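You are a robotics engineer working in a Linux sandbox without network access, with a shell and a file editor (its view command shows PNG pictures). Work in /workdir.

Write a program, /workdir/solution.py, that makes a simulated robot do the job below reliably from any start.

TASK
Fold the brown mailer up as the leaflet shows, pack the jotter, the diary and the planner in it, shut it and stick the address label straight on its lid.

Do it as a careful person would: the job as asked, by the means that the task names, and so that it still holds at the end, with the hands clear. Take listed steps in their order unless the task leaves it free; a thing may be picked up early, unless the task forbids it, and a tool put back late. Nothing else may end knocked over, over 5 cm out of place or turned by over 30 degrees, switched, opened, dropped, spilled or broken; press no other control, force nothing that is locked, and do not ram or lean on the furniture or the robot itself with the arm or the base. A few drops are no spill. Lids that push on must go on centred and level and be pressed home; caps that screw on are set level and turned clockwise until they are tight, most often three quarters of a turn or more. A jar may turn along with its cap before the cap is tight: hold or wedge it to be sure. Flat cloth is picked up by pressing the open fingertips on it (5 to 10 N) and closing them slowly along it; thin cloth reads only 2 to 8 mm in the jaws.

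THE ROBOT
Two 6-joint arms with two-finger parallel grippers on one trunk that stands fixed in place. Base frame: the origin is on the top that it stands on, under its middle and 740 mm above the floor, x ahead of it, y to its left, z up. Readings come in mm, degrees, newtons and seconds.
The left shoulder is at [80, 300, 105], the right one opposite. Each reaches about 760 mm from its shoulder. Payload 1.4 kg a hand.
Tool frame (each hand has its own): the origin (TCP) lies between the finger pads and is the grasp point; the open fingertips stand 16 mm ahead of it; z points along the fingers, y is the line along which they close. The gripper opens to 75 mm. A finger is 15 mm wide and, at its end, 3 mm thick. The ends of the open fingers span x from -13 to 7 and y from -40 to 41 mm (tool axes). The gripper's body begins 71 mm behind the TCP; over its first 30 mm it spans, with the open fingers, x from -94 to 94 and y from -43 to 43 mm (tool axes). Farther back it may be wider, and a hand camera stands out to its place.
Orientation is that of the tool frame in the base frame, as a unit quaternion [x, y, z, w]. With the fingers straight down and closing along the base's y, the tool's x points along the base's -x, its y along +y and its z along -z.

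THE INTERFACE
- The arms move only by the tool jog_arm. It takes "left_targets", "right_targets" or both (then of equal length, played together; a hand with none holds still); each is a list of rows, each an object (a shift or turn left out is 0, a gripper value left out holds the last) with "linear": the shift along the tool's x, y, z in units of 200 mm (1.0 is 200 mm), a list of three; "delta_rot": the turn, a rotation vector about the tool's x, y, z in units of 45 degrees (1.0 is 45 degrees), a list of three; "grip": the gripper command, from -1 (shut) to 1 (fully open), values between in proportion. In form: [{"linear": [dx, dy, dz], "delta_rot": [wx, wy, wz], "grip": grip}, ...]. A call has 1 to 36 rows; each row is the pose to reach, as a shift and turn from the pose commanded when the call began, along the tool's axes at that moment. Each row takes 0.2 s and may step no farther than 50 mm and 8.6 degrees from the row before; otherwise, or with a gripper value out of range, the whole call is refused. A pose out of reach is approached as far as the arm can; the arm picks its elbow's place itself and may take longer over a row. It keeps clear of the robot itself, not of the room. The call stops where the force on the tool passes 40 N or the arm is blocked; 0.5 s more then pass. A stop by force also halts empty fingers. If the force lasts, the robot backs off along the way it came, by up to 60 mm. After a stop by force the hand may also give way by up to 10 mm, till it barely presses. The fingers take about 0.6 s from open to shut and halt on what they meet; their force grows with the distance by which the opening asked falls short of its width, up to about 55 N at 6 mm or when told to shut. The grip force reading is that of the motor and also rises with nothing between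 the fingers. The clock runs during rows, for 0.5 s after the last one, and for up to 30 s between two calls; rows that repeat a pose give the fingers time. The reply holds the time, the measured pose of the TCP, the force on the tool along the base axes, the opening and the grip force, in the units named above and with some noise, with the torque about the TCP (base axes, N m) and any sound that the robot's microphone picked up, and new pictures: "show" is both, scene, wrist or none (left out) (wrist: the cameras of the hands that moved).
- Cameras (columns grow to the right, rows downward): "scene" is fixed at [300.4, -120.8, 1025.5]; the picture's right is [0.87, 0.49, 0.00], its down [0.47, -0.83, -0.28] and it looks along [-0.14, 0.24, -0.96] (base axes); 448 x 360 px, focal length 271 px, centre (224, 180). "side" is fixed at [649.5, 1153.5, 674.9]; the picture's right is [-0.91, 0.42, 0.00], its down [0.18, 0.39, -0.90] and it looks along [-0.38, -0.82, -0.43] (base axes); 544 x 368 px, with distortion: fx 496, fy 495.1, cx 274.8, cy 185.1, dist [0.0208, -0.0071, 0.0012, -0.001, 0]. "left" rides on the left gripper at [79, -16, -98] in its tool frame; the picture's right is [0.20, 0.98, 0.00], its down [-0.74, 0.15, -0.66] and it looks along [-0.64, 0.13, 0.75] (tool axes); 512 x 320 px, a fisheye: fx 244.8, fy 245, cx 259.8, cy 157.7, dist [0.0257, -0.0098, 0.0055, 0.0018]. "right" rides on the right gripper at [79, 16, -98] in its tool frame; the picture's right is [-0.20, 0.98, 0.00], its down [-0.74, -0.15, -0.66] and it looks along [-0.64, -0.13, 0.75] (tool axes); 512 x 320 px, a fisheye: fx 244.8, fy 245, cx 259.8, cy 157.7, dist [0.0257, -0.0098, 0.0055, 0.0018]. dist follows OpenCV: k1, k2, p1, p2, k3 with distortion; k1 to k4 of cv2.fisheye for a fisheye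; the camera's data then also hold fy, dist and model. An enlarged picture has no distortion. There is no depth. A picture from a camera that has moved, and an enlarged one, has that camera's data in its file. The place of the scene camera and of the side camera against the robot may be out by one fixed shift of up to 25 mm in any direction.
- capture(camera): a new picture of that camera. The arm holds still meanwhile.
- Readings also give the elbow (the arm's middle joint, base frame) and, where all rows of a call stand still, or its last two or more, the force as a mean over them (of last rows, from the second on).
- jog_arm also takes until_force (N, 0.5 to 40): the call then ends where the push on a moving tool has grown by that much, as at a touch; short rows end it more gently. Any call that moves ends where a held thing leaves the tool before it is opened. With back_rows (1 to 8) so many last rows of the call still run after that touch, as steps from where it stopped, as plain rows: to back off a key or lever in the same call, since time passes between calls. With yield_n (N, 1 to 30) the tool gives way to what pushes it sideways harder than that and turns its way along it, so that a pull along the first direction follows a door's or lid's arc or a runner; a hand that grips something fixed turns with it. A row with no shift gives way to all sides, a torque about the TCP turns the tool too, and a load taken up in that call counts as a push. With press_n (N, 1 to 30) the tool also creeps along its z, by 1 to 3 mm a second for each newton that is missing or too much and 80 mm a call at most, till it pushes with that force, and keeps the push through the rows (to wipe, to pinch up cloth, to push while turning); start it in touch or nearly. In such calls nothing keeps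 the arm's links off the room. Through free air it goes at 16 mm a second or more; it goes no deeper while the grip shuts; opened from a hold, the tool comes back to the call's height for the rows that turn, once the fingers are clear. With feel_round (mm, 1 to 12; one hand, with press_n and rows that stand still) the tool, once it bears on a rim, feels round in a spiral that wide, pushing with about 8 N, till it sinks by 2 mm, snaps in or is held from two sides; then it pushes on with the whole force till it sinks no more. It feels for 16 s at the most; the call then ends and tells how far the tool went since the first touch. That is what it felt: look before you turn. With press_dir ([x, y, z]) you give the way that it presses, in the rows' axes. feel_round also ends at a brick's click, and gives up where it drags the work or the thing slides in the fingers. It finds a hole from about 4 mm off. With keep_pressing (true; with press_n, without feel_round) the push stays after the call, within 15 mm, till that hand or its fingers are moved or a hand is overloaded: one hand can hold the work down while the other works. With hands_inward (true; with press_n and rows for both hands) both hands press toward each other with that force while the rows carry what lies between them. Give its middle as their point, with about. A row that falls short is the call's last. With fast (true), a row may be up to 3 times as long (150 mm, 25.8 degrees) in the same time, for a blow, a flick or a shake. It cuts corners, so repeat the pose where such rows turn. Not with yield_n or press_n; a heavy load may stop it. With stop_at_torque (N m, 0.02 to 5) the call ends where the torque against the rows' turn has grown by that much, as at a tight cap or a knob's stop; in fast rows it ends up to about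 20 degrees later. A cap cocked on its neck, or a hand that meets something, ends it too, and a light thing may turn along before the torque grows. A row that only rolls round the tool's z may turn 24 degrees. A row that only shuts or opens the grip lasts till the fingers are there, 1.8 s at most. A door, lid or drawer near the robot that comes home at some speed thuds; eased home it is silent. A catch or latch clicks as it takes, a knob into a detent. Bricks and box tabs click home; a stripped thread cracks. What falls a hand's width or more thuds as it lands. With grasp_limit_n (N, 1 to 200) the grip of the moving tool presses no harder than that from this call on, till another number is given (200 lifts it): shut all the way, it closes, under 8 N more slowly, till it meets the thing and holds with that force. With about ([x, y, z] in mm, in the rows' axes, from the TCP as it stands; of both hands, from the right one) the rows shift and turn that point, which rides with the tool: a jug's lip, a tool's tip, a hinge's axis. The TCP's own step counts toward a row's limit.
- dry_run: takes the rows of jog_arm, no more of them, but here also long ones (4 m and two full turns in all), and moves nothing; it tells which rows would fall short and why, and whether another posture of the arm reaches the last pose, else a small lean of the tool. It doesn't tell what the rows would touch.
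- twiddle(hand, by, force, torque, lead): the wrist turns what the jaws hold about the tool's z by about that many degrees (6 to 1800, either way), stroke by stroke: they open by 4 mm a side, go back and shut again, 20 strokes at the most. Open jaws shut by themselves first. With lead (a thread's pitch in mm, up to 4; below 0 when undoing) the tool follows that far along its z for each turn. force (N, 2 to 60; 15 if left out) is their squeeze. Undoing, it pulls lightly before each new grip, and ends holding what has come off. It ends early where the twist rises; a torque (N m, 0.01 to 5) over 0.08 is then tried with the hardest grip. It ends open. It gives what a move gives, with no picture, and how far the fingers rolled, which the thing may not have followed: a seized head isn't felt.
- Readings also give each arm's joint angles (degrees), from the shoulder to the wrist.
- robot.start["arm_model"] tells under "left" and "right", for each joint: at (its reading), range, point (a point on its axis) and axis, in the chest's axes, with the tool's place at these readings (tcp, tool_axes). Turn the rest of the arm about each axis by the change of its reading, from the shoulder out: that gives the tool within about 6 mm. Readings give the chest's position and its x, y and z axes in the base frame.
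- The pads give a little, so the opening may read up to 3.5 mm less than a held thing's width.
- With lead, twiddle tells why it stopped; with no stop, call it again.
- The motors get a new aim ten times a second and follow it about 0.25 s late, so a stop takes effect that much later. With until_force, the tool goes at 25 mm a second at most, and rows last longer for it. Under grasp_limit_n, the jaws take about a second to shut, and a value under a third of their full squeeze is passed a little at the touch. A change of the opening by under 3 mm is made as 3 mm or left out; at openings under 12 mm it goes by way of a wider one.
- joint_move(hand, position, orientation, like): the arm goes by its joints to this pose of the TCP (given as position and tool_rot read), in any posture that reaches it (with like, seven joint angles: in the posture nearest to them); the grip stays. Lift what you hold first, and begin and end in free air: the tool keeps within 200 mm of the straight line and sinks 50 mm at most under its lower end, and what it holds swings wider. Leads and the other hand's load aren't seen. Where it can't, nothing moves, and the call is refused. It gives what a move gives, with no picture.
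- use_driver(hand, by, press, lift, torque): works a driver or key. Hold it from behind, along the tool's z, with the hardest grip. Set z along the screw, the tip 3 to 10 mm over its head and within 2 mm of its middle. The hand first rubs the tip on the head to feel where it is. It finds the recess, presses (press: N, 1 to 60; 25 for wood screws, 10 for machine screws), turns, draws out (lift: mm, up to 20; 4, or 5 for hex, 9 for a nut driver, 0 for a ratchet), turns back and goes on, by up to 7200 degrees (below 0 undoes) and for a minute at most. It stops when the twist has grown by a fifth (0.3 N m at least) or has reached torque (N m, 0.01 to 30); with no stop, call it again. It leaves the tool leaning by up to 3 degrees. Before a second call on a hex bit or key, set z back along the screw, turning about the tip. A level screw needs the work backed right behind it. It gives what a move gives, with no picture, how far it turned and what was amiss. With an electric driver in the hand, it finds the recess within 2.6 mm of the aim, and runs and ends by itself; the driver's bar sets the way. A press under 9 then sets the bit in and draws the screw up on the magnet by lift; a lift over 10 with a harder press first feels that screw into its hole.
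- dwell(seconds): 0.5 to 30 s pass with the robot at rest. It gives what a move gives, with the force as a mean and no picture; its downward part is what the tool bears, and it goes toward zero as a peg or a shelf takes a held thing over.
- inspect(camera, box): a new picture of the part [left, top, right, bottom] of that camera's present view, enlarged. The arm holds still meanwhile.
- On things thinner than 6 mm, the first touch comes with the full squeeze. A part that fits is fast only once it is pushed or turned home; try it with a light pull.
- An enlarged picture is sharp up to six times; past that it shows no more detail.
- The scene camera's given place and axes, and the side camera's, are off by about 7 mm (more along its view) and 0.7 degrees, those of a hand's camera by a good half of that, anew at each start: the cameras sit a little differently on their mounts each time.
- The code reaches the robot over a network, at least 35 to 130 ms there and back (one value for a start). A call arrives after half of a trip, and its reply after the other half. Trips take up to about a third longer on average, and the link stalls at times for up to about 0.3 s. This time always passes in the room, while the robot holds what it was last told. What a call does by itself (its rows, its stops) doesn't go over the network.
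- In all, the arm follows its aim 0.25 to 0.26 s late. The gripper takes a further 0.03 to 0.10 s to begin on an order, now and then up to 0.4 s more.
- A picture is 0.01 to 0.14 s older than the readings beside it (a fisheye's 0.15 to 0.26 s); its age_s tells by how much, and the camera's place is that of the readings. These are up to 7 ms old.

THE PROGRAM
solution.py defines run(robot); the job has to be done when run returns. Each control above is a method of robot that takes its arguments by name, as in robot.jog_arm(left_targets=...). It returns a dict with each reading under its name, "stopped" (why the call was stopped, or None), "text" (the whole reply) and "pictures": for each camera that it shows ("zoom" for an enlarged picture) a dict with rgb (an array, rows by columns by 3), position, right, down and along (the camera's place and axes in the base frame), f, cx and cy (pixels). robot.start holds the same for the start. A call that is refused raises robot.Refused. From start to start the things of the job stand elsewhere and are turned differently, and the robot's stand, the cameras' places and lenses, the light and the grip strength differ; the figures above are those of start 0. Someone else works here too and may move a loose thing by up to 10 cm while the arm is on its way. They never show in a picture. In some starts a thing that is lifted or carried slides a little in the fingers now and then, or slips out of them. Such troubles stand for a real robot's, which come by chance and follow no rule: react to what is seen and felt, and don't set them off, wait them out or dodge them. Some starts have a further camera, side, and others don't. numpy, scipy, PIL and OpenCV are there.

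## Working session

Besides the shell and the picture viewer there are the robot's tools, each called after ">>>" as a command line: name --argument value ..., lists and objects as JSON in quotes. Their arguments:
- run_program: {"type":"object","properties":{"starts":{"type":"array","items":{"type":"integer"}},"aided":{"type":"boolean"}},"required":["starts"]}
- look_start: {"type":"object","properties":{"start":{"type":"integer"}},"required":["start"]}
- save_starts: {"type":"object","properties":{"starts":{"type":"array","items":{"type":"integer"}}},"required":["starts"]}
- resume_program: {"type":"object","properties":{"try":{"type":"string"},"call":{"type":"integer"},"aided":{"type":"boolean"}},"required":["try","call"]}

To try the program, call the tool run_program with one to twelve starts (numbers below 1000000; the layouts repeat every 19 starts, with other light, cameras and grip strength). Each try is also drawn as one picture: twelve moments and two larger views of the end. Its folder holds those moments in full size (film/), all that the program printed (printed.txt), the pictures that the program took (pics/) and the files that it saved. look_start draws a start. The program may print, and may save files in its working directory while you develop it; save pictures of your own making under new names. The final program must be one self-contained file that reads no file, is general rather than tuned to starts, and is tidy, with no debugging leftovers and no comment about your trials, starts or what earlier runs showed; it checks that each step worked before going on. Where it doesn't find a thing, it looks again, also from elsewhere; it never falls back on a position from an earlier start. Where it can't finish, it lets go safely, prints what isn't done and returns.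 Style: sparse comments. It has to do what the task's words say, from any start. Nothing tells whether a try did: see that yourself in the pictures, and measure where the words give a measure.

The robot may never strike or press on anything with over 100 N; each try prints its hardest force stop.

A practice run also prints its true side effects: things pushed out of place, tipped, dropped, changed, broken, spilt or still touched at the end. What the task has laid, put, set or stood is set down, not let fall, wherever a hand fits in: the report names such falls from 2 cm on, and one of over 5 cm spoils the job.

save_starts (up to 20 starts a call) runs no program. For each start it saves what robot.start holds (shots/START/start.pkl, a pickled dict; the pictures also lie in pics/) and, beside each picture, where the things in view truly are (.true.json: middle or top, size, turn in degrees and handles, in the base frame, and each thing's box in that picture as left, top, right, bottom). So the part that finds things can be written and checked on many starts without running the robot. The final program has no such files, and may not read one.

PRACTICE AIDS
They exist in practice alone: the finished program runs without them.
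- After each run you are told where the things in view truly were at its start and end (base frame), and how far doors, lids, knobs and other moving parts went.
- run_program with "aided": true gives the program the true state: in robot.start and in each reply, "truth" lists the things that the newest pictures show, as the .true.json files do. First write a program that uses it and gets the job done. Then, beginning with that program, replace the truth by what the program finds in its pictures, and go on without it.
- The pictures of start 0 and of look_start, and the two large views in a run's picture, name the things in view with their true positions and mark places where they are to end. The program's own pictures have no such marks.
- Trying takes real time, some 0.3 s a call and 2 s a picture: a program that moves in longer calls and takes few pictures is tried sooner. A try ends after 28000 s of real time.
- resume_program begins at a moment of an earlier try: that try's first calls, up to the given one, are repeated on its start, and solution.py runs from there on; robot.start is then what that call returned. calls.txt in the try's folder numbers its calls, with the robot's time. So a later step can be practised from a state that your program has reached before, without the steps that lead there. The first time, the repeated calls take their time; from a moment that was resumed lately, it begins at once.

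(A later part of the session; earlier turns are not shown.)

View /workdir/v/a.png

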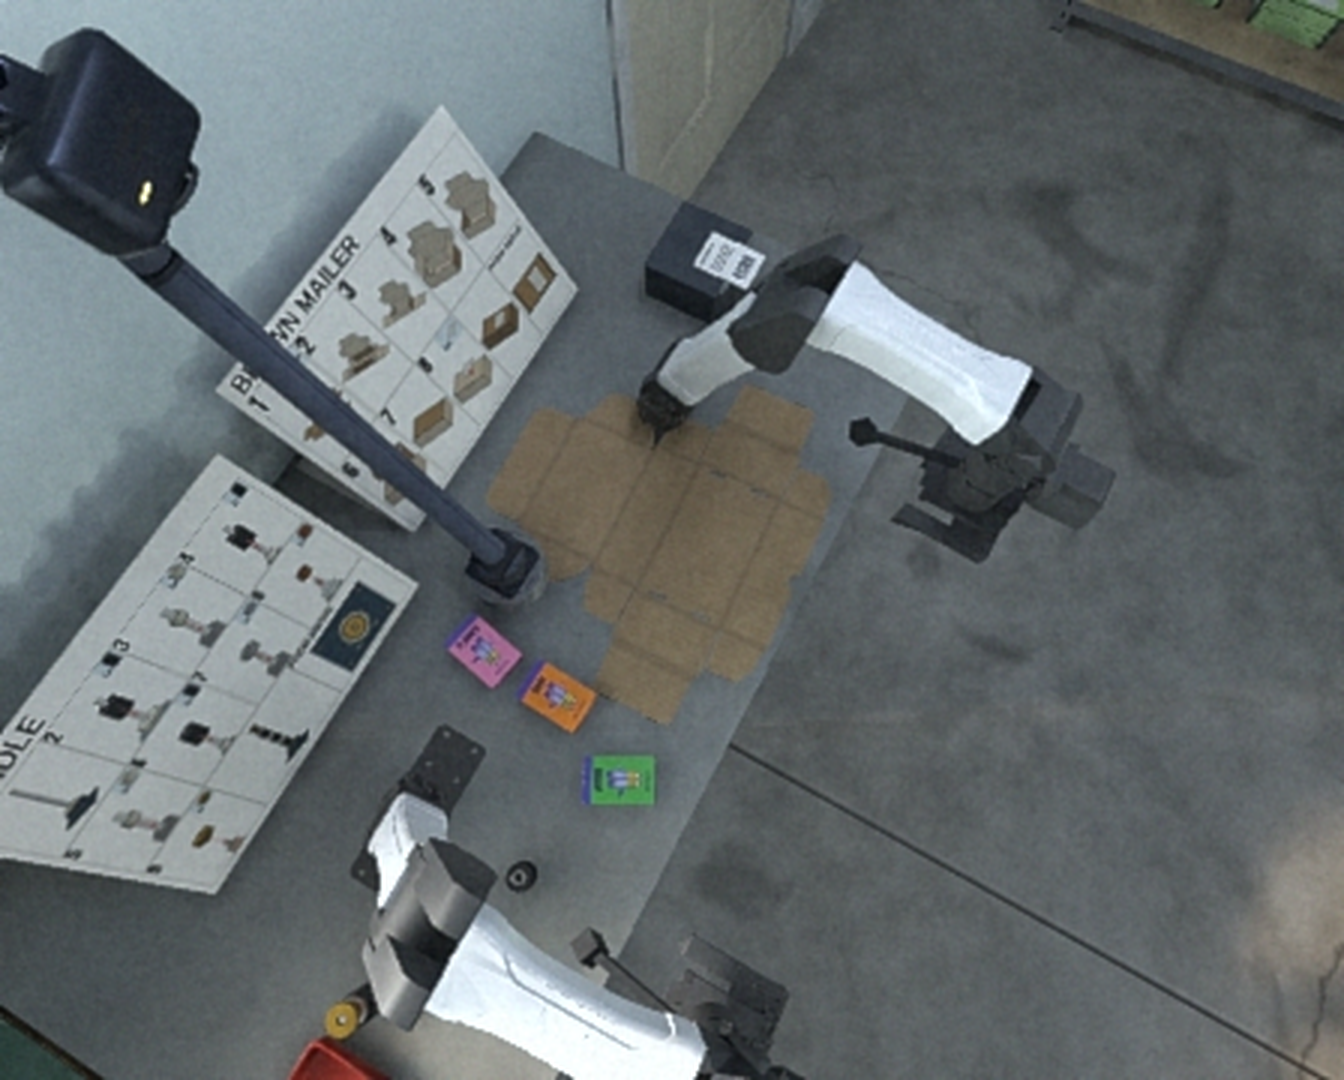

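View /workdir/v/b.png

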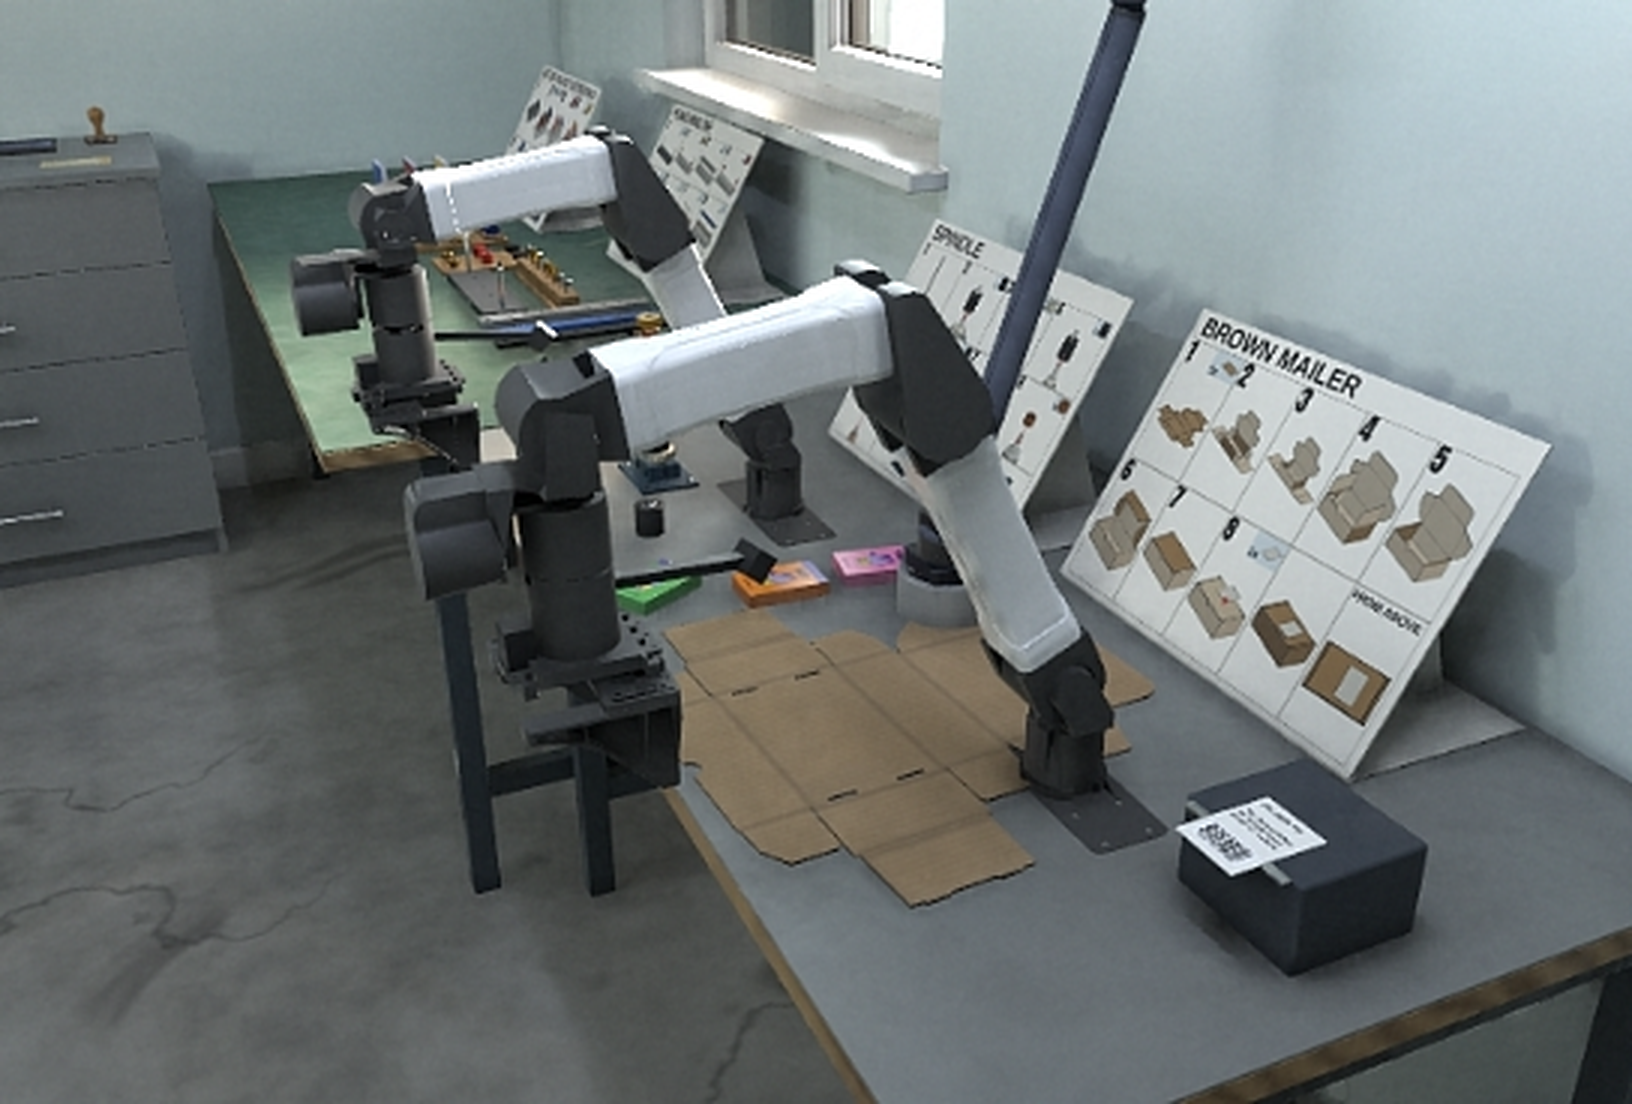

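View /workdir/v/m0.png

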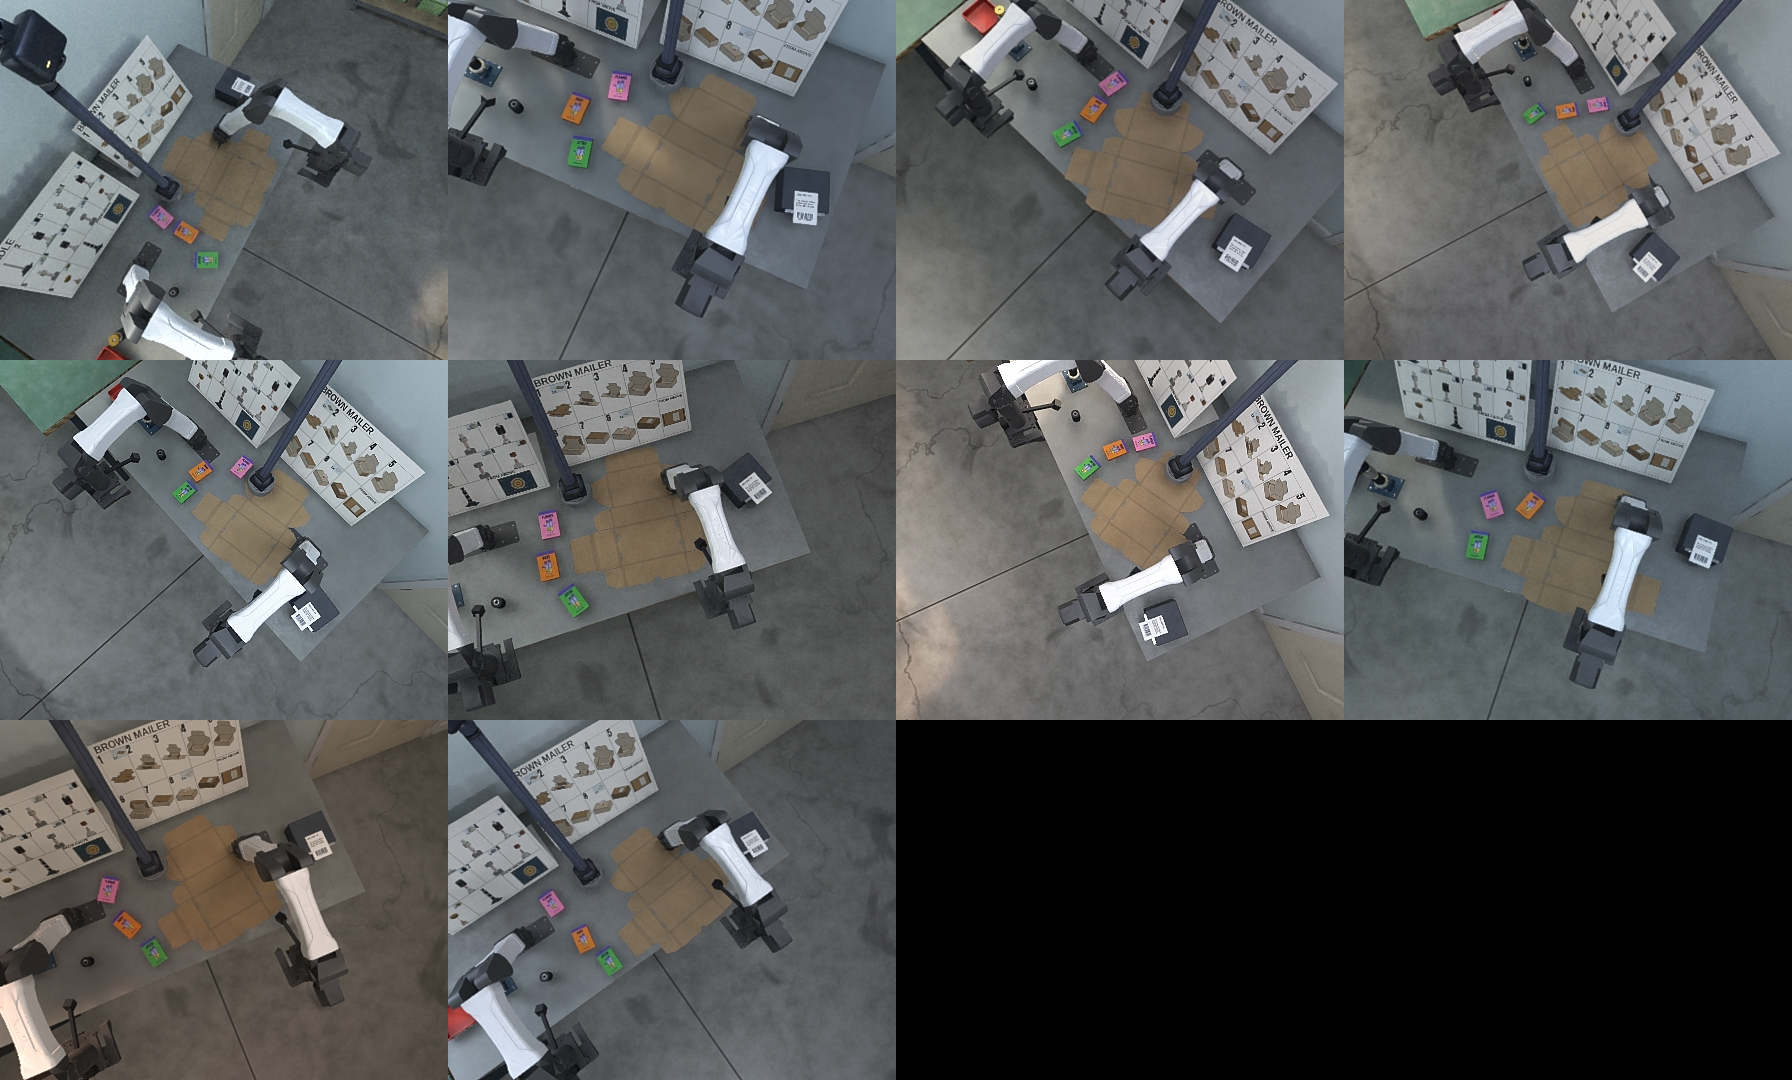

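View /workdir/v/m1.png

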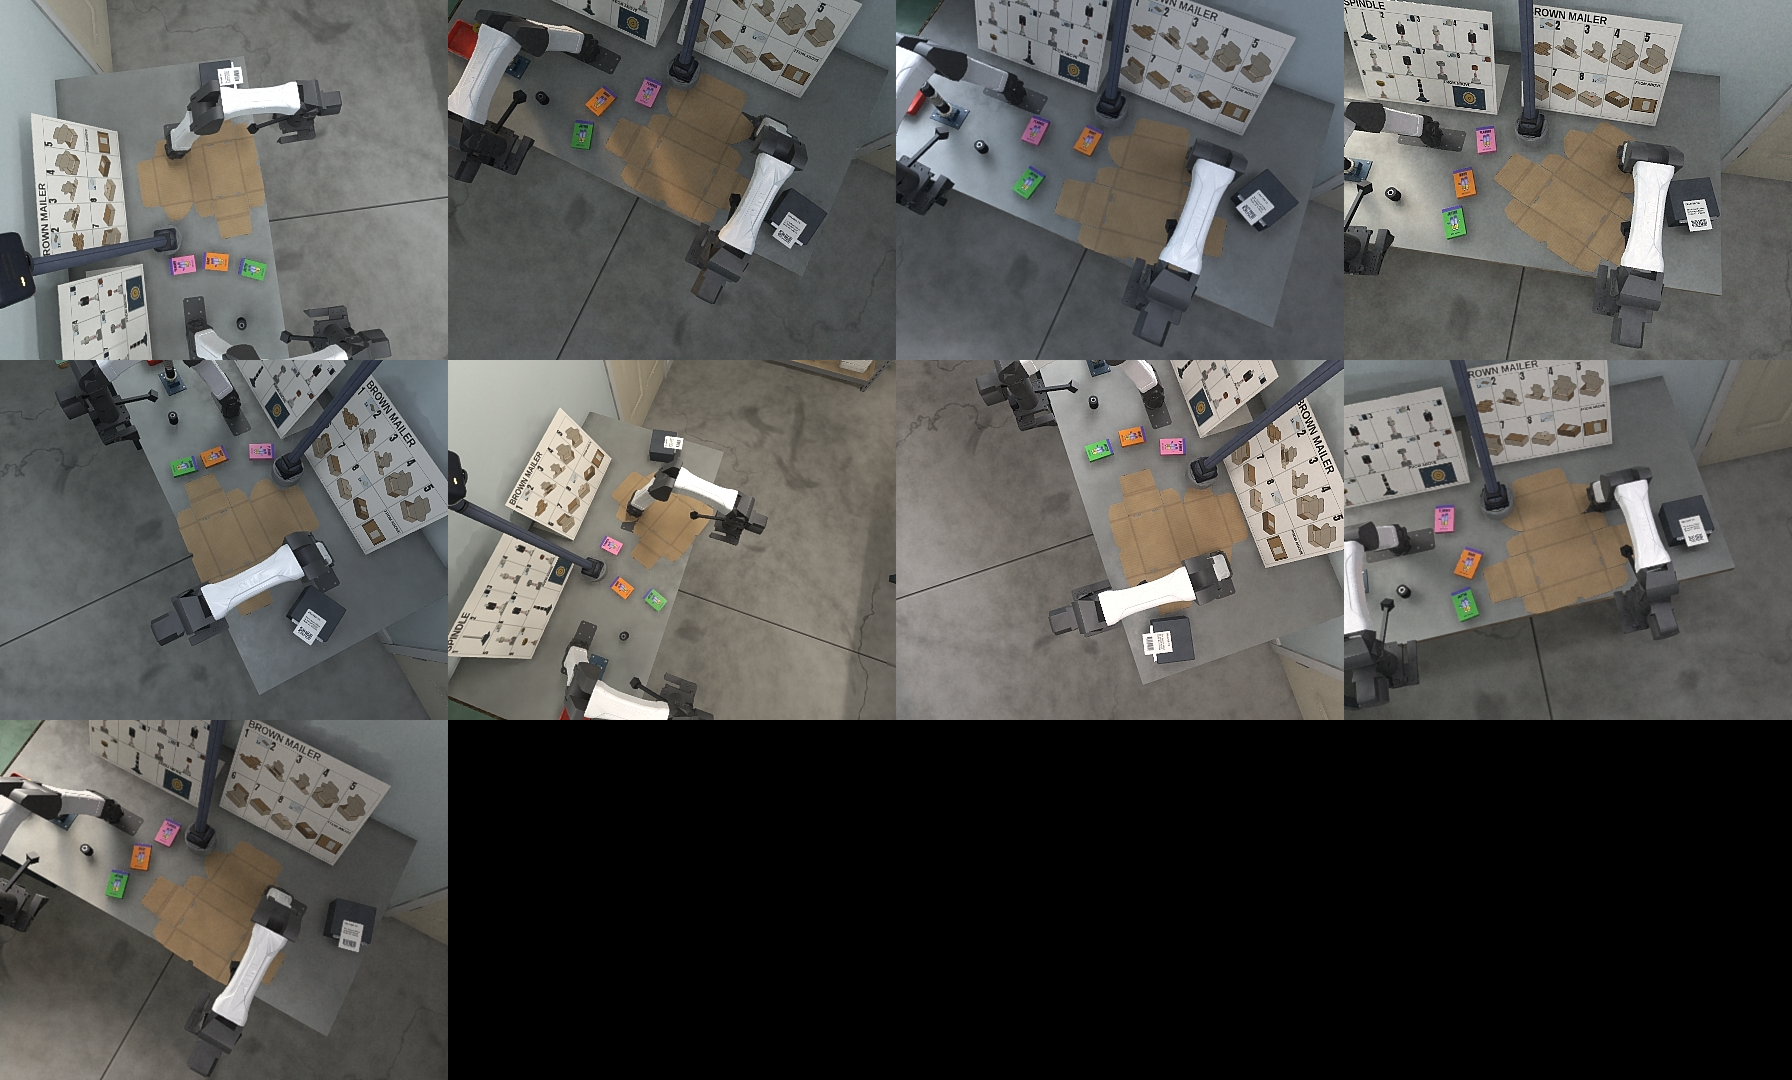

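```bash
cd /workdir; python3 -c "
import json,pickle
for i in range(19):
    T={}
    for c in ['scene','side','left','right']:
        try:
            for t in json.load(open(f'shots/{i}/pics/000_{c}.true.json'))['things']: T.setdefault(t['name'],t)
        except Exception as e: pass
    s=pickle.load(open(f'shots/{i}/start.pkl','rb'))
    f=lambda n:(T[n]['centre'],T[n].get('yaw')) if n in T else None
    print(i,f('brown mailer'),T['brown mailer']['size'],f('jotter'),f('diary'),f('planner'),f('address label'),f('spare roller'))
    print('    ',s['left_position'],s['right_position'],s['chest position'],list(s['pictures']),s['pictures']['scene']['position'],s['pictures']['scene']['f'], s['pictures']['side']['position'] if 'side' in s['pictures'] else None)
    if i in (1,12,7,13): 
        for n,t in T.items():
            if 'mailer' in n: print('        ',t)
"
cat > solution.py <<'E'
import pickle
def run(robot):
    out={}
    for n,(c,b) in enumerate([('side',[350,95,530,265]),('side',[380,105,455,170]),('side',[430,120,520,200]),('side',[350,145,430,220]),('side',[405,170,485,255]),('side',[215,195,390,310]),('side',[380,245,490,330]),('scene',[150,115,290,250])]):
        r=robot.inspect(camera=c,box=b)
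        print(r['text'], {k:(v if k!='rgb' else v.shape) for k,v in r['pictures']['zoom'].items()})
E
```

```text
0 ([207.0, 160.0, 2.0], 93.0) [196.0, 118.0, 3.0] ([252.0, -154.0, 8.0], 119.0) ([135.0, -105.0, 8.0], 88.0) ([26.0, -101.0, 8.0], 79.0) ([49.0, 506.0, 75.0], 91.0) ([208.0, -300.0, 17.0], 90.0)
     [398.6, 297.9, 124.9] [398.3, -297.9, 130.7] [0.1, 0.0, 105.0] ['scene', 'right', 'left', 'side'] [ 300.4 -120.8 1025.5] 270.9 [ 649.5 1153.5  674.9]
1 ([240.0, 153.0, 2.0], 84.0) [196.0, 118.0, 3.0] ([303.0, -129.0, 8.0], 105.0) ([193.0, -196.0, 8.0], 93.0) ([83.0, -112.0, 8.0], 106.0) ([217.0, 475.0, 75.0], 107.0) ([258.0, -350.0, 17.0], 90.0)
     [399.1, 299.2, 131.7] [398.8, -298.0, 130.8] [0.1, -0.0, 104.9] ['scene', 'right', 'left', 'side'] [ 447.1  213.5 1015.3] 377.9 [534.3 867.1 479.2]
         {'name': 'brown mailer', 'centre': [240.0, 153.0, 2.0], 'size': [196.0, 118.0, 3.0], 'yaw': 84.0, 'tilt': 0, 'foot_top_z': [0.0, 3.0], 'box': [194, 137, 277, 208]}
         {'name': 'brown mailer inside', 'top': [236.0, 154.0, 3.0], 'size': [152.0, 91.0], 'yaw': 84.0}
         {'name': 'brown mailer right front ear', 'centre': [341.0, 265.0, 2.0], 'handles': [[339.0, 286.0, 2.0]], 'moves': 'turns', 'axis': [1.0, -0.1, 0.0], 'pivot': [341.0, 239.0, 2.0], 'now': -0.0, 'shut_open': [90.0, 0.0], 'box': [245, 209, 270, 233]}
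         {'name': 'brown mailer right wall top', 'centre': [256.0, 319.0, 2.0], 'moves': 'turns', 'axis': [1.0, -0.1, 0.0], 'pivot': [256.0, 316.0, 2.0], 'now': 0.0, 'shut_open': [90.0, 0.0]}
         {'name': 'brown mailer right outer wall', 'centre': [253.0, 284.0, 2.0], 'moves': 'turns', 'axis': [1.0, -0.1, 0.0], 'pivot': [249.0, 251.0, 2.0], 'now': -0.0, 'shut_open': [90.0, 0.0], 'box': [257, 171, 291, 216]}
         {'name': 'brown mailer right inner wall', 'centre': [259.0, 354.0, 2.0], 'handles': [[262.0, 379.0, 2.0]], 'moves': 'turns', 'axis': [1.0, -0.1, 0.0], 'pivot': [256.0, 323.0, 2.0], 'now': 0.0, 'shut_open': [90.0, 0.0], 'box': [302, 195, 320, 230]}
         {'name': 'brown mailer front wall', 'centre': [331.0, 144.0, 2.0], 'moves': 'turns', 'axis': [-0.1, -1.0, 0.0], 'pivot': [298.0, 148.0, 2.0], 'now': 0.0, 'shut_open': [90.0, 0.0], 'box': [183, 174, 256, 229]}
         {'name': 'brown mailer right back ear', 'centre': [162.0, 283.0, 2.0], 'handles': [[168.0, 303.0, 2.0]], 'moves': 'turns', 'axis': [1.0, -0.1, 0.0], 'pivot': [157.0, 257.0, 2.0], 'now': 0.0, 'shut_open': [90.0, 0.0], 'box': [277, 151, 297, 177]}
2 ([249.0, 128.0, 2.0], 118.0) [196.0, 118.0, 3.0] ([296.0, -147.0, 8.0], 74.0) ([179.0, -147.0, 8.0], 99.0) ([71.0, -163.0, 8.0], 81.0) ([236.0, 465.0, 75.0], 100.0) ([258.0, -350.0, 17.0], 90.0)
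     [400.1, 297.4, 111.4] [397.7, -298.0, 131.1] [0.1, -0.1, 105.0] ['scene', 'right', 'left', 'side'] [ 527.5  337.2 1347.8] 451.3 [511.7 923.5 313.9]
3 ([256.0, 107.0, 2.0], 91.0) [196.0, 118.0, 3.0] ([296.0, -214.0, 8.0], 100.0) ([177.0, -162.0, 8.0], 73.0) ([56.0, -124.0, 8.0], 72.0) ([224.0, 481.0, 75.0], 107.0) ([258.0, -350.0, 17.0], 90.0)
     [398.5, 297.8, 131.0] [399.1, -297.9, 130.6] [-0.2, -0.1, 104.9] ['scene', 'right', 'left', 'side'] [ 406.4  260.4 1026.1] 274.6 [382.  905.8 521.7]
4 ([182.0, 125.0, 2.0], 100.0) [196.0, 118.0, 3.0] ([239.0, -173.0, 8.0], 91.0) ([135.0, -195.0, 8.0], 86.0) ([5.0, -100.0, 8.0], 99.0) ([235.0, 454.0, 75.0], 83.0) ([208.0, -350.0, 17.0], 90.0)
     [399.7, 297.7, 116.7] [398.1, -298.1, 130.7] [-0.1, 0.0, 104.8] ['scene', 'right', 'left', 'side'] [ 378.4  226.9 1052.8] 279.7 [511.  916.6 367.1]
5 ([212.0, 170.0, 2.0], 85.0) [196.0, 118.0, 3.0] ([317.0, -94.0, 8.0], 109.0) ([195.0, -138.0, 8.0], 87.0) ([74.0, -103.0, 8.0], 85.0) ([176.0, 510.0, 75.0], 111.0) ([258.0, -300.0, 17.0], 90.0)
     [399.1, 297.8, 126.0] [397.4, -297.9, 131.0] [-0.2, 0.0, 104.9] ['scene', 'right', 'left', 'side'] [ 528.8  113.6 1366.2] 463.3 [339.7 944.7 467. ]
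6 ([216.0, 123.0, 2.0], 119.0) [196.0, 118.0, 3.0] ([300.0, -150.0, 8.0], 106.0) ([176.0, -170.0, 8.0], 88.0) ([64.0, -151.0, 8.0], 82.0) ([332.0, 460.0, 75.0], 85.0) ([258.0, -350.0, 17.0], 90.0)
     [398.8, 297.9, 122.4] [399.2, -298.0, 130.4] [0.1, -0.0, 104.9] ['scene', 'right', 'left', 'side'] [ 361.1  265.4 1081.9] 300.3 [ 639.3 1250.8  559.6]
7 ([288.0, 221.0, 2.0], 89.0) [196.0, 118.0, 3.0] ([296.0, -102.0, 8.0], 99.0) ([126.0, 10.0, 8.0], 69.0) ([162.0, -106.0, 8.0], 127.0) ([135.0, 531.0, 75.0], 84.0) ([258.0, -300.0, 17.0], 90.0)
     [399.9, 298.1, 112.8] [398.0, -298.0, 130.8] [-0.2, -0.1, 105.1] ['scene', 'right', 'left', 'side'] [ 443.4  235.3 1029.1] 347.6 [535.1 939.7 370.5]
         {'name': 'brown mailer', 'centre': [288.0, 221.0, 2.0], 'size': [196.0, 118.0, 3.0], 'yaw': 89.0, 'tilt': 0, 'foot_top_z': [0.0, 3.0], 'box': [199, 186, 266, 240]}
         {'name': 'brown mailer inside', 'top': [284.0, 221.0, 3.0], 'size': [152.0, 91.0], 'yaw': 89.0}
         {'name': 'brown mailer right front ear', 'centre': [379.0, 341.0, 2.0], 'handles': [[376.0, 361.0, 2.0]], 'moves': 'turns', 'axis': [1.0, -0.01, 0.0], 'pivot': [381.0, 314.0, 2.0], 'now': -0.0, 'shut_open': [90.0, 0.0]}
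         {'name': 'brown mailer front wall', 'centre': [379.0, 219.0, 2.0], 'moves': 'turns', 'axis': [-0.01, -1.0, 0.0], 'pivot': [347.0, 220.0, 2.0], 'now': -0.0, 'shut_open': [90.0, 0.0], 'box': [193, 223, 252, 260]}
         {'name': 'brown mailer right outer wall', 'centre': [289.0, 352.0, 2.0], 'moves': 'turns', 'axis': [1.0, -0.01, 0.0], 'pivot': [289.0, 319.0, 2.0], 'now': -0.0, 'shut_open': [90.0, 0.0], 'box': [281, 211, 296, 252]}
         {'name': 'brown mailer right wall top', 'centre': [290.0, 388.0, 2.0], 'moves': 'turns', 'axis': [1.0, -0.01, 0.0], 'pivot': [290.0, 384.0, 2.0], 'now': 0.0, 'shut_open': [90.0, 0.0], 'box': [285, 214, 297, 251]}
         {'name': 'brown mailer right inner wall', 'centre': [291.0, 423.0, 2.0], 'handles': [[291.0, 447.0, 2.0]], 'moves': 'turns', 'axis': [1.0, -0.01, 0.0], 'pivot': [290.0, 391.0, 2.0], 'now': 0.0, 'shut_open': [90.0, 0.0], 'box': [287, 214, 317, 257]}
         {'name': 'brown mailer left front ear', 'centre': [376.0, 98.0, 2.0], 'handles': [[372.0, 77.0, 2.0]], 'moves': 'turns', 'axis': [-1.0, 0.01, 0.0], 'pivot': [378.0, 124.0, 2.0], 'now': -0.0, 'shut_open': [90.0, 0.0], 'box': [177, 219, 200, 244]}
         {'name': 'brown mailer right back ear', 'centre': [199.0, 343.0, 2.0], 'handles': [[203.0, 364.0, 2.0]], 'moves': 'turns', 'axis': [1.0, -0.01, 0.0], 'pivot': [197.0, 317.0, 2.0], 'now': 0.0, 'shut_open': [90.0, 0.0]}
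         {'name': 'brown mailer back wall', 'centre': [196.0, 222.0, 2.0], 'moves': 'turns', 'axis': [0.01, 1.0, 0.0], 'pivot': [229.0, 222.0, 2.0], 'now': -0.0, 'shut_open': [90.0, 0.0], 'box': [213, 167, 270, 203]}
8 ([193.0, 184.0, 2.0], 98.0) [196.0, 118.0, 3.0] ([260.0, -97.0, 8.0], 101.0) ([144.0, -147.0, 8.0], 116.0) ([15.0, -160.0, 8.0], 57.0) ([156.0, 511.0, 75.0], 91.0) ([208.0, -300.0, 17.0], 90.0)
     [398.9, 297.6, 120.9] [398.1, -297.6, 130.8] [0.2, -0.0, 104.9] ['scene', 'right', 'left', 'side'] [ 326.1  134.  1055.5] 322.0 [409.1 903.9 535.9]
9 ([257.0, 202.0, 2.0], 94.0) [196.0, 118.0, 3.0] ([284.0, -107.0, 8.0], 90.0) ([173.0, -138.0, 8.0], 80.0) ([7.0, -160.0, 8.0], 92.0) ([253.0, 509.0, 75.0], 85.0) ([208.0, -300.0, 17.0], 90.0)
     [398.2, 297.8, 131.7] [398.1, -298.2, 131.0] [-0.2, -0.2, 105.2] ['scene', 'right', 'left', 'side'] [ 413.3   69.8 1071.4] 316.7 [352.1 963.2 516.6]
10 ([219.0, 213.0, 2.0], 93.0) [196.0, 118.0, 3.0] ([268.0, -135.0, 8.0], 68.0) ([149.0, -94.0, 8.0], 77.0) ([39.0, -91.0, 8.0], 91.0) ([281.0, 514.0, 75.0], 90.0) ([208.0, -300.0, 17.0], 90.0)
     [398.0, 297.5, 131.6] [398.7, -297.5, 130.8] [0.1, 0.2, 105.0] ['scene', 'right', 'left', 'side'] [ 201.    37.4 1120.9] 322.1 [ 476.8 1372.2  386.8]
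11 ([262.0, 120.0, 2.0], 89.0) [196.0, 118.0, 3.0] ([304.0, -189.0, 8.0], 109.0) ([186.0, -187.0, 8.0], 75.0) ([99.0, -70.0, 8.0], 92.0) ([305.0, 462.0, 75.0], 79.0) ([258.0, -350.0, 17.0], 90.0)
     [399.4, 297.5, 115.0] [399.1, -298.2, 130.8] [0.0, 0.0, 105.1] ['scene', 'right', 'left', 'side'] [ 474.6  183.4 1060.2] 360.1 [458.4 944.4 457.7]
12 ([265.0, 202.0, 2.0], 98.0) [196.0, 118.0, 3.0] ([298.0, -125.0, 8.0], 80.0) ([114.0, -23.0, 8.0], 87.0) ([146.0, -182.0, 8.0], 92.0) ([141.0, 469.0, 75.0], 60.0) ([258.0, -300.0, 17.0], 90.0)
     [398.0, 297.8, 136.2] [398.7, -298.3, 131.1] [0.1, 0.1, 105.0] ['scene', 'right', 'left', 'side'] [465.6 230.5 995.5] 365.2 [ 574.6 1188.8  598.9]
         {'name': 'brown mailer', 'centre': [265.0, 202.0, 2.0], 'size': [196.0, 118.0, 3.0], 'yaw': 98.0, 'tilt': 0, 'foot_top_z': [0.0, 3.0], 'box': [204, 188, 284, 245]}
         {'name': 'brown mailer inside', 'top': [261.0, 202.0, 3.0], 'size': [152.0, 91.0], 'yaw': 98.0}
         {'name': 'brown mailer right front ear', 'centre': [337.0, 335.0, 2.0], 'handles': [[330.0, 355.0, 2.0]], 'moves': 'turns', 'axis': [0.99, 0.14, 0.0], 'pivot': [342.0, 309.0, 2.0], 'now': -0.0, 'shut_open': [90.0, 0.0], 'box': [272, 263, 288, 271]}
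         {'name': 'brown mailer front wall', 'centre': [355.0, 215.0, 2.0], 'moves': 'turns', 'axis': [0.14, -0.99, 0.0], 'pivot': [323.0, 211.0, 2.0], 'now': 0.0, 'shut_open': [90.0, 0.0], 'box': [199, 229, 270, 266]}
         {'name': 'brown mailer right outer wall', 'centre': [246.0, 332.0, 2.0], 'moves': 'turns', 'axis': [0.99, 0.14, 0.0], 'pivot': [251.0, 300.0, 2.0], 'now': -0.0, 'shut_open': [90.0, 0.0], 'box': [277, 206, 288, 234]}
         {'name': 'brown mailer right wall top', 'centre': [241.0, 368.0, 2.0], 'moves': 'turns', 'axis': [0.99, 0.14, 0.0], 'pivot': [241.0, 364.0, 2.0], 'now': 0.0, 'shut_open': [90.0, 0.0]}
         {'name': 'brown mailer right inner wall', 'centre': [236.0, 402.0, 2.0], 'handles': [[232.0, 427.0, 2.0]], 'moves': 'turns', 'axis': [0.99, 0.14, 0.0], 'pivot': [240.0, 371.0, 2.0], 'now': 0.0, 'shut_open': [90.0, 0.0], 'box': [307, 216, 331, 258]}
         {'name': 'brown mailer left front ear', 'centre': [371.0, 95.0, 2.0], 'handles': [[370.0, 74.0, 2.0]], 'moves': 'turns', 'axis': [-0.99, -0.14, 0.0], 'pivot': [369.0, 122.0, 2.0], 'now': -0.0, 'shut_open': [90.0, 0.0], 'box': [181, 225, 205, 251]}
13 ([225.0, 146.0, 2.0], 63.0) [196.0, 118.0, 3.0] ([309.0, -163.0, 8.0], 114.0) ([193.0, -162.0, 8.0], 112.0) ([48.0, -132.0, 8.0], 107.0) ([215.0, 479.0, 75.0], 105.0) ([258.0, -350.0, 17.0], 90.0)
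     [399.4, 298.0, 116.5] [399.0, -297.7, 130.9] [0.0, -0.1, 105.0] ['scene', 'right', 'left', 'side'] [537.1 172.2 985.9] 365.7 [533.2 853.3 503.8]
         {'name': 'brown mailer', 'centre': [225.0, 146.0, 2.0], 'size': [196.0, 118.0, 3.0], 'yaw': 63.0, 'tilt': 0, 'foot_top_z': [0.0, 3.0], 'box': [185, 175, 266, 247]}
         {'name': 'brown mailer inside', 'top': [222.0, 148.0, 3.0], 'size': [152.0, 91.0], 'yaw': 63.0}
         {'name': 'brown mailer right inner wall', 'centre': [316.0, 327.0, 2.0], 'handles': [[327.0, 348.0, 2.0]], 'moves': 'turns', 'axis': [0.89, -0.45, 0.0], 'pivot': [302.0, 298.0, 2.0], 'now': 0.0, 'shut_open': [90.0, 0.0], 'box': [266, 238, 291, 270]}
         {'name': 'brown mailer right front ear', 'centre': [360.0, 214.0, 2.0], 'handles': [[366.0, 234.0, 2.0]], 'moves': 'turns', 'axis': [0.89, -0.45, 0.0], 'pivot': [351.0, 190.0, 2.0], 'now': -0.0, 'shut_open': [90.0, 0.0], 'box': [229, 247, 257, 272]}
         {'name': 'brown mailer right wall top', 'centre': [300.0, 295.0, 2.0], 'moves': 'turns', 'axis': [0.89, -0.45, 0.0], 'pivot': [299.0, 292.0, 2.0], 'now': 0.0, 'shut_open': [90.0, 0.0], 'box': [264, 236, 281, 261]}
         {'name': 'brown mailer right outer wall', 'centre': [284.0, 263.0, 2.0], 'moves': 'turns', 'axis': [0.89, -0.45, 0.0], 'pivot': [270.0, 234.0, 2.0], 'now': -0.0, 'shut_open': [90.0, 0.0], 'box': [243, 212, 282, 261]}
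         {'name': 'brown mailer right back ear', 'centre': [199.0, 295.0, 2.0], 'handles': [[212.0, 312.0, 2.0]], 'moves': 'turns', 'axis': [0.89, -0.45, 0.0], 'pivot': [186.0, 272.0, 2.0], 'now': 0.0, 'shut_open': [90.0, 0.0], 'box': [266, 194, 289, 221]}
         {'name': 'brown mailer front wall', 'centre': [307.0, 105.0, 2.0], 'moves': 'turns', 'axis': [-0.45, -0.89, 0.0], 'pivot': [278.0, 120.0, 2.0], 'now': 0.0, 'shut_open': [90.0, 0.0], 'box': [172, 207, 242, 266]}
14 ([283.0, 122.0, 2.0], 88.0) [196.0, 118.0, 3.0] ([299.0, -169.0, 8.0], 81.0) ([191.0, -157.0, 8.0], 87.0) ([39.0, -104.0, 8.0], 64.0) ([192.0, 459.0, 75.0], 118.0) ([258.0, -350.0, 17.0], 90.0)
     [398.4, 298.0, 131.2] [398.0, -298.2, 130.9] [-0.2, -0.1, 104.8] ['scene', 'right', 'left', 'side'] [377.7 347.7 983. ] 319.9 [ 664.3 1600.1  554.6]
15 ([234.0, 311.0, 2.0], 71.0) [196.0, 118.0, 3.0] ([272.0, -33.0, 8.0], 70.0) ([130.0, -33.0, 8.0], 72.0) ([22.0, 116.0, 8.0], 82.0) ([121.0, 635.0, 75.0], 101.0) ([208.0, -200.0, 17.0], 90.0)
     [399.0, 297.9, 121.2] [398.6, -297.7, 130.7] [0.3, -0.0, 104.8] ['scene', 'right', 'left', 'side'] [ 324.7  -59.3 1081.2] 259.7 [684.7 975.3 351.9]
16 ([215.0, 157.0, 2.0], 88.0) [196.0, 118.0, 3.0] ([292.0, -185.0, 8.0], 91.0) ([171.0, -195.0, 8.0], 84.0) ([55.0, -119.0, 8.0], 73.0) ([317.0, 451.0, 75.0], 78.0) ([258.0, -350.0, 17.0], 90.0)
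     [399.0, 298.0, 130.7] [399.1, -297.8, 130.5] [0.1, -0.0, 105.2] ['scene', 'right', 'left', 'side'] [ 374.   279.9 1065.8] 328.7 [ 1738.2 -1418.1   578. ]
17 ([219.0, 159.0, 2.0], 95.0) [196.0, 118.0, 3.0] ([280.0, -141.0, 8.0], 99.0) ([164.0, -113.0, 8.0], 58.0) ([12.0, -161.0, 8.0], 81.0) ([240.0, 514.0, 75.0], 90.0) ([208.0, -300.0, 17.0], 90.0)
     [398.2, 298.1, 132.0] [397.6, -297.9, 130.9] [0.1, -0.0, 105.0] ['scene', 'right', 'left', 'side'] [ 701.5   82.6 1338.9] 494.5 [ 760.5 1224.5  447.1]
18 ([234.0, 171.0, 2.0], 86.0) [196.0, 118.0, 3.0] ([255.0, -159.0, 8.0], 106.0) ([142.0, -140.0, 8.0], 112.0) ([30.0, -107.0, 8.0], 93.0) ([65.0, 536.0, 75.0], 104.0) ([208.0, -300.0, 17.0], 90.0)
     [397.5, 297.6, 131.4] [399.5, -298.0, 130.6] [-0.0, -0.1, 105.1] ['scene', 'right', 'left', 'side'] [ 340.9  242.5 1063.1] 343.8 [ 771.7 1606.6  664.2]
```

>>> run_program --starts '[0]' --aided true

```text
start 0: the program ran to its end; ended at 1 s after 8 calls; force stops 0; side effects: none; picture: runs/002_start0/film.png
truly, at the start (base frame, mm): brown mailer middle [207.0, 160.0, 2.0], turned 93.0 degrees; jotter middle [252.0, -154.0, 8.0], turned 119.0 degrees; brown mailer inside top [203.0, 160.0, 3.0], turned 93.0 degrees; diary middle [135.0, -105.0, 8.0], turned 88.0 degrees; planner middle [26.0, -101.0, 8.0], turned 79.0 degrees; address label middle [49.0, 506.0, 75.0], turned 91.0 degrees; brown mailer right front ear middle [290.0, 286.0, 2.0], turned to -0.0 degrees (shut 90.0, open 0.0); brown mailer front wall middle [298.0, 165.0, 2.0], turned to 0.0 degrees (shut 90.0, open 0.0); spare roller middle [208.0, -300.0, 17.0], turned 90.0 degrees; brown mailer right outer wall middle [200.0, 291.0, 2.0], turned to -0.0 degrees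 (shut 90.0, open 0.0); brown mailer right wall top middle [198.0, 327.0, 2.0], turned to 0.0 degrees (shut 90.0, open 0.0); brown mailer right inner wall middle [196.0, 362.0, 2.0], turned to 0.0 degrees (shut 90.0, open 0.0); rubber roller middle [148.0, -450.0, 145.0], turned 90.0 degrees; steel collar middle [148.0, -450.0, 167.0], turned 90.0 degrees; brown mailer left front ear middle [304.0, 44.0, 2.0], turned to -0.0 degrees (shut 90.0, open 0.0); spindle nut middle [148.0, -450.0, 191.0], turned 90.0 degrees
truly, at the end (base frame, mm): brown mailer middle [207.0, 160.0, 2.0], turned 93.0 degrees; jotter middle [252.0, -154.0, 8.0], turned 119.0 degrees; brown mailer inside top [203.0, 160.0, 3.0], turned 93.0 degrees; diary middle [135.0, -105.0, 8.0], turned 88.0 degrees; planner middle [26.0, -101.0, 8.0], turned 79.0 degrees; address label middle [49.0, 506.0, 75.0], turned 91.0 degrees; brown mailer right front ear middle [290.0, 286.0, 2.0], turned to -0.0 degrees (shut 90.0, open 0.0); brown mailer front wall middle [298.0, 165.0, 2.0], turned to 0.0 degrees (shut 90.0, open 0.0); spare roller middle [208.0, -300.0, 17.0], turned 90.0 degrees; brown mailer right outer wall middle [200.0, 291.0, 2.0], turned to -0.0 degrees (shut 90.0, open 0.0); brown mailer right wall top middle [198.0, 327.0, 2.0], turned to 0.0 degrees (shut 90.0, open 0.0); brown mailer right inner wall middle [196.0, 362.0, 2.0], turned to 0.0 degrees (shut 90.0, open 0.0); rubber roller middle [148.0, -450.0, 145.0], turned 90.0 degrees; steel collar middle [148.0, -450.0, 167.0], turned 90.0 degrees; brown mailer left front ear middle [304.0, 44.0, 2.0], turned to -0.0 degrees (shut 90.0, open 0.0); spindle nut middle [148.0, -450.0, 191.0], turned 90.0 degrees
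truly, parts that move: brown mailer right front ear turns from 90 (shut) to 0 (open) degrees: -0 at the start, -0 to -0 on the way, -0 at the end; brown mailer front wall turns from 90 (shut) to 0 (open) degrees: 0 at the start, 0 to 0 on the way, 0 at the end; brown mailer right outer wall turns from 90 (shut) to 0 (open) degrees: -0 at the start, -0 to -0 on the way, -0 at the end; brown mailer right wall top turns from 90 (shut) to 0 (open) degrees: 0 at the start, 0 to 0 on the way, 0 at the end; brown mailer right inner wall turns from 90 (shut) to 0 (open) degrees: 0 at the start, 0 to 0 on the way, 0 at the end; brown mailer left front ear turns from 90 (shut) to 0 (open) degrees: -0 at the start, -0 to -0 on the way, -0 at the end
2.18 times; it has an f, cx and cy of its own {'position': array([ 649.5, 1153.5,  674.9]), 'right': array([-0.9071,  0.4209,  0.    ]), 'down': array([ 0.1817,  0.3916, -0.902 ]), 'along': array([-0.3796, -0.8183, -0.4317]), 'f': 1081.8, 'cx': -56.3, 'cy': 196.7, 'age_s': 0.038, 'rgb': (371, 544, 3)}
5.71 times; it has an f, cx and cy of its own {'position': array([ 649.5, 1153.5,  674.9]), 'right': array([-0.9071,  0.4209,  0.    ]), 'down': array([ 0.1817,  0.3916, -0.902 ]), 'along': array([-0.3796, -0.8183, -0.4317]), 'f': 2829.7, 'cx': -541.4, 'cy': 457.4, 'age_s': 0.041, 'rgb': (371, 544, 3)}
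4.64 times; it has an f, cx and cy of its own {'position': array([ 649.5, 1153.5,  674.9]), 'right': array([-0.9071,  0.4209,  0.    ]), 'down': array([ 0.1817,  0.3916, -0.902 ]), 'along': array([-0.3796, -0.8183, -0.4317]), 'f': 2300.4, 'cx': -654.6, 'cy': 302.4, 'age_s': 0.044, 'rgb': (371, 544, 3)}
4.94 times; it has an f, cx and cy of its own {'position': array([ 649.5, 1153.5,  674.9]), 'right': array([-0.9071,  0.4209,  0.    ]), 'down': array([ 0.1817,  0.3916, -0.902 ]), 'along': array([-0.3796, -0.8183, -0.4317]), 'f': 2449.0, 'cx': -296.5, 'cy': 198.5, 'age_s': 0.058, 'rgb': (371, 544, 3)}
4.36 times; it has an f, cx and cy of its own {'position': array([ 649.5, 1153.5,  674.9]), 'right': array([-0.9071,  0.4209,  0.    ]), 'down': array([ 0.1817,  0.3916, -0.902 ]), 'along': array([-0.3796, -0.8183, -0.4317]), 'f': 2164.7, 'cx': -469.6, 'cy': 66.3, 'age_s': 0.081, 'rgb': (371, 544, 3)}
3.11 times; it has an f, cx and cy of its own {'position': array([ 649.5, 1153.5,  674.9]), 'right': array([-0.9071,  0.4209,  0.    ]), 'down': array([ 0.1817,  0.3916, -0.902 ]), 'along': array([-0.3796, -0.8183, -0.4317]), 'f': 1542.9, 'cx': 185.7, 'cy': -24.1, 'age_s': 0.094, 'rgb': (371, 544, 3)}
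4.37 times; it has an f, cx and cy of its own {'position': array([ 649.5, 1153.5,  674.9]), 'right': array([-0.9071,  0.4209,  0.    ]), 'down': array([ 0.1817,  0.3916, -0.902 ]), 'along': array([-0.3796, -0.8183, -0.4317]), 'f': 2166.7, 'cx': -426.1, 'cy': -261.0, 'age_s': 0.097, 'rgb': (371, 544, 3)}
2.67 times; it has an f, cx and cy of its own {'position': array([ 300.4, -120.8, 1025.5]), 'right': array([0.8692, 0.4944, 0.    ]), 'down': array([ 0.4746, -0.8346, -0.2797]), 'along': array([-0.1383,  0.2431, -0.9601]), 'f': 722.5, 'cx': 234.7, 'cy': 173.3, 'age_s': 0.072, 'rgb': (360, 448, 3)}
```

```bash
cd /workdir; ls -R runs | head -50; cat runs/002_start0/calls.txt; python3 -c "
from PIL import Image
import glob
fs=sorted(glob.glob('runs/002_start0/pics/*zoom*.png'))
print(fs)
W=Image.new('RGB',(1632,1114))
for j,f in enumerate(fs[1:5]):
    im=Image.open(f); W.paste(im.resize((816,557),Image.LANCZOS),((j%2)*816,(j//2)*557))
W.save('v/a.png')
W=Image.new('RGB',(1632,1114))
for j,f in enumerate([fs[0]]+fs[5:8]):
    im=Image.open(f); W.paste(im.resize((816,557),Image.LANCZOS),((j%2)*816,(j//2)*557))
W.save('v/b.png')
"
```

```text
runs:
002_start0

runs/002_start0:
calls.txt
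film
film.png
pics
printed.txt
solution.py

runs/002_start0/film:
00_0s.png
01_0s.png
02_0s.png
03_0s.png
04_0s.png
05_0s.png
06_1s.png
07_1s.png
08_1s.png
09_1s.png
10_1s.png
11_1s.png

runs/002_start0/pics:
000_left.json
000_left.png
000_right.json
000_right.png
000_scene.json
000_scene.png
000_side.json
000_side.png
001_zoom.json
001_zoom.png
002_zoom.json
002_zoom.png
003_zoom.json
003_zoom.png
004_zoom.json
004_zoom.png
005_zoom.json
005_zoom.png
006_zoom.json
006_zoom.png
007_zoom.json
007_zoom.png
008_zoom.json
008_zoom.png
1 0.1 s inspect
2 0.1 s inspect
3 0.2 s inspect
4 0.3 s inspect
5 0.4 s inspect
6 0.5 s inspect
7 0.5 s inspect
8 0.6 s inspect
['runs/002_start0/pics/001_zoom.png', 'runs/002_start0/pics/002_zoom.png', 'runs/002_start0/pics/003_zoom.png', 'runs/002_start0/pics/004_zoom.png', 'runs/002_start0/pics/005_zoom.png', 'runs/002_start0/pics/006_zoom.png', 'runs/002_start0/pics/007_zoom.png', 'runs/002_start0/pics/008_zoom.png']
```

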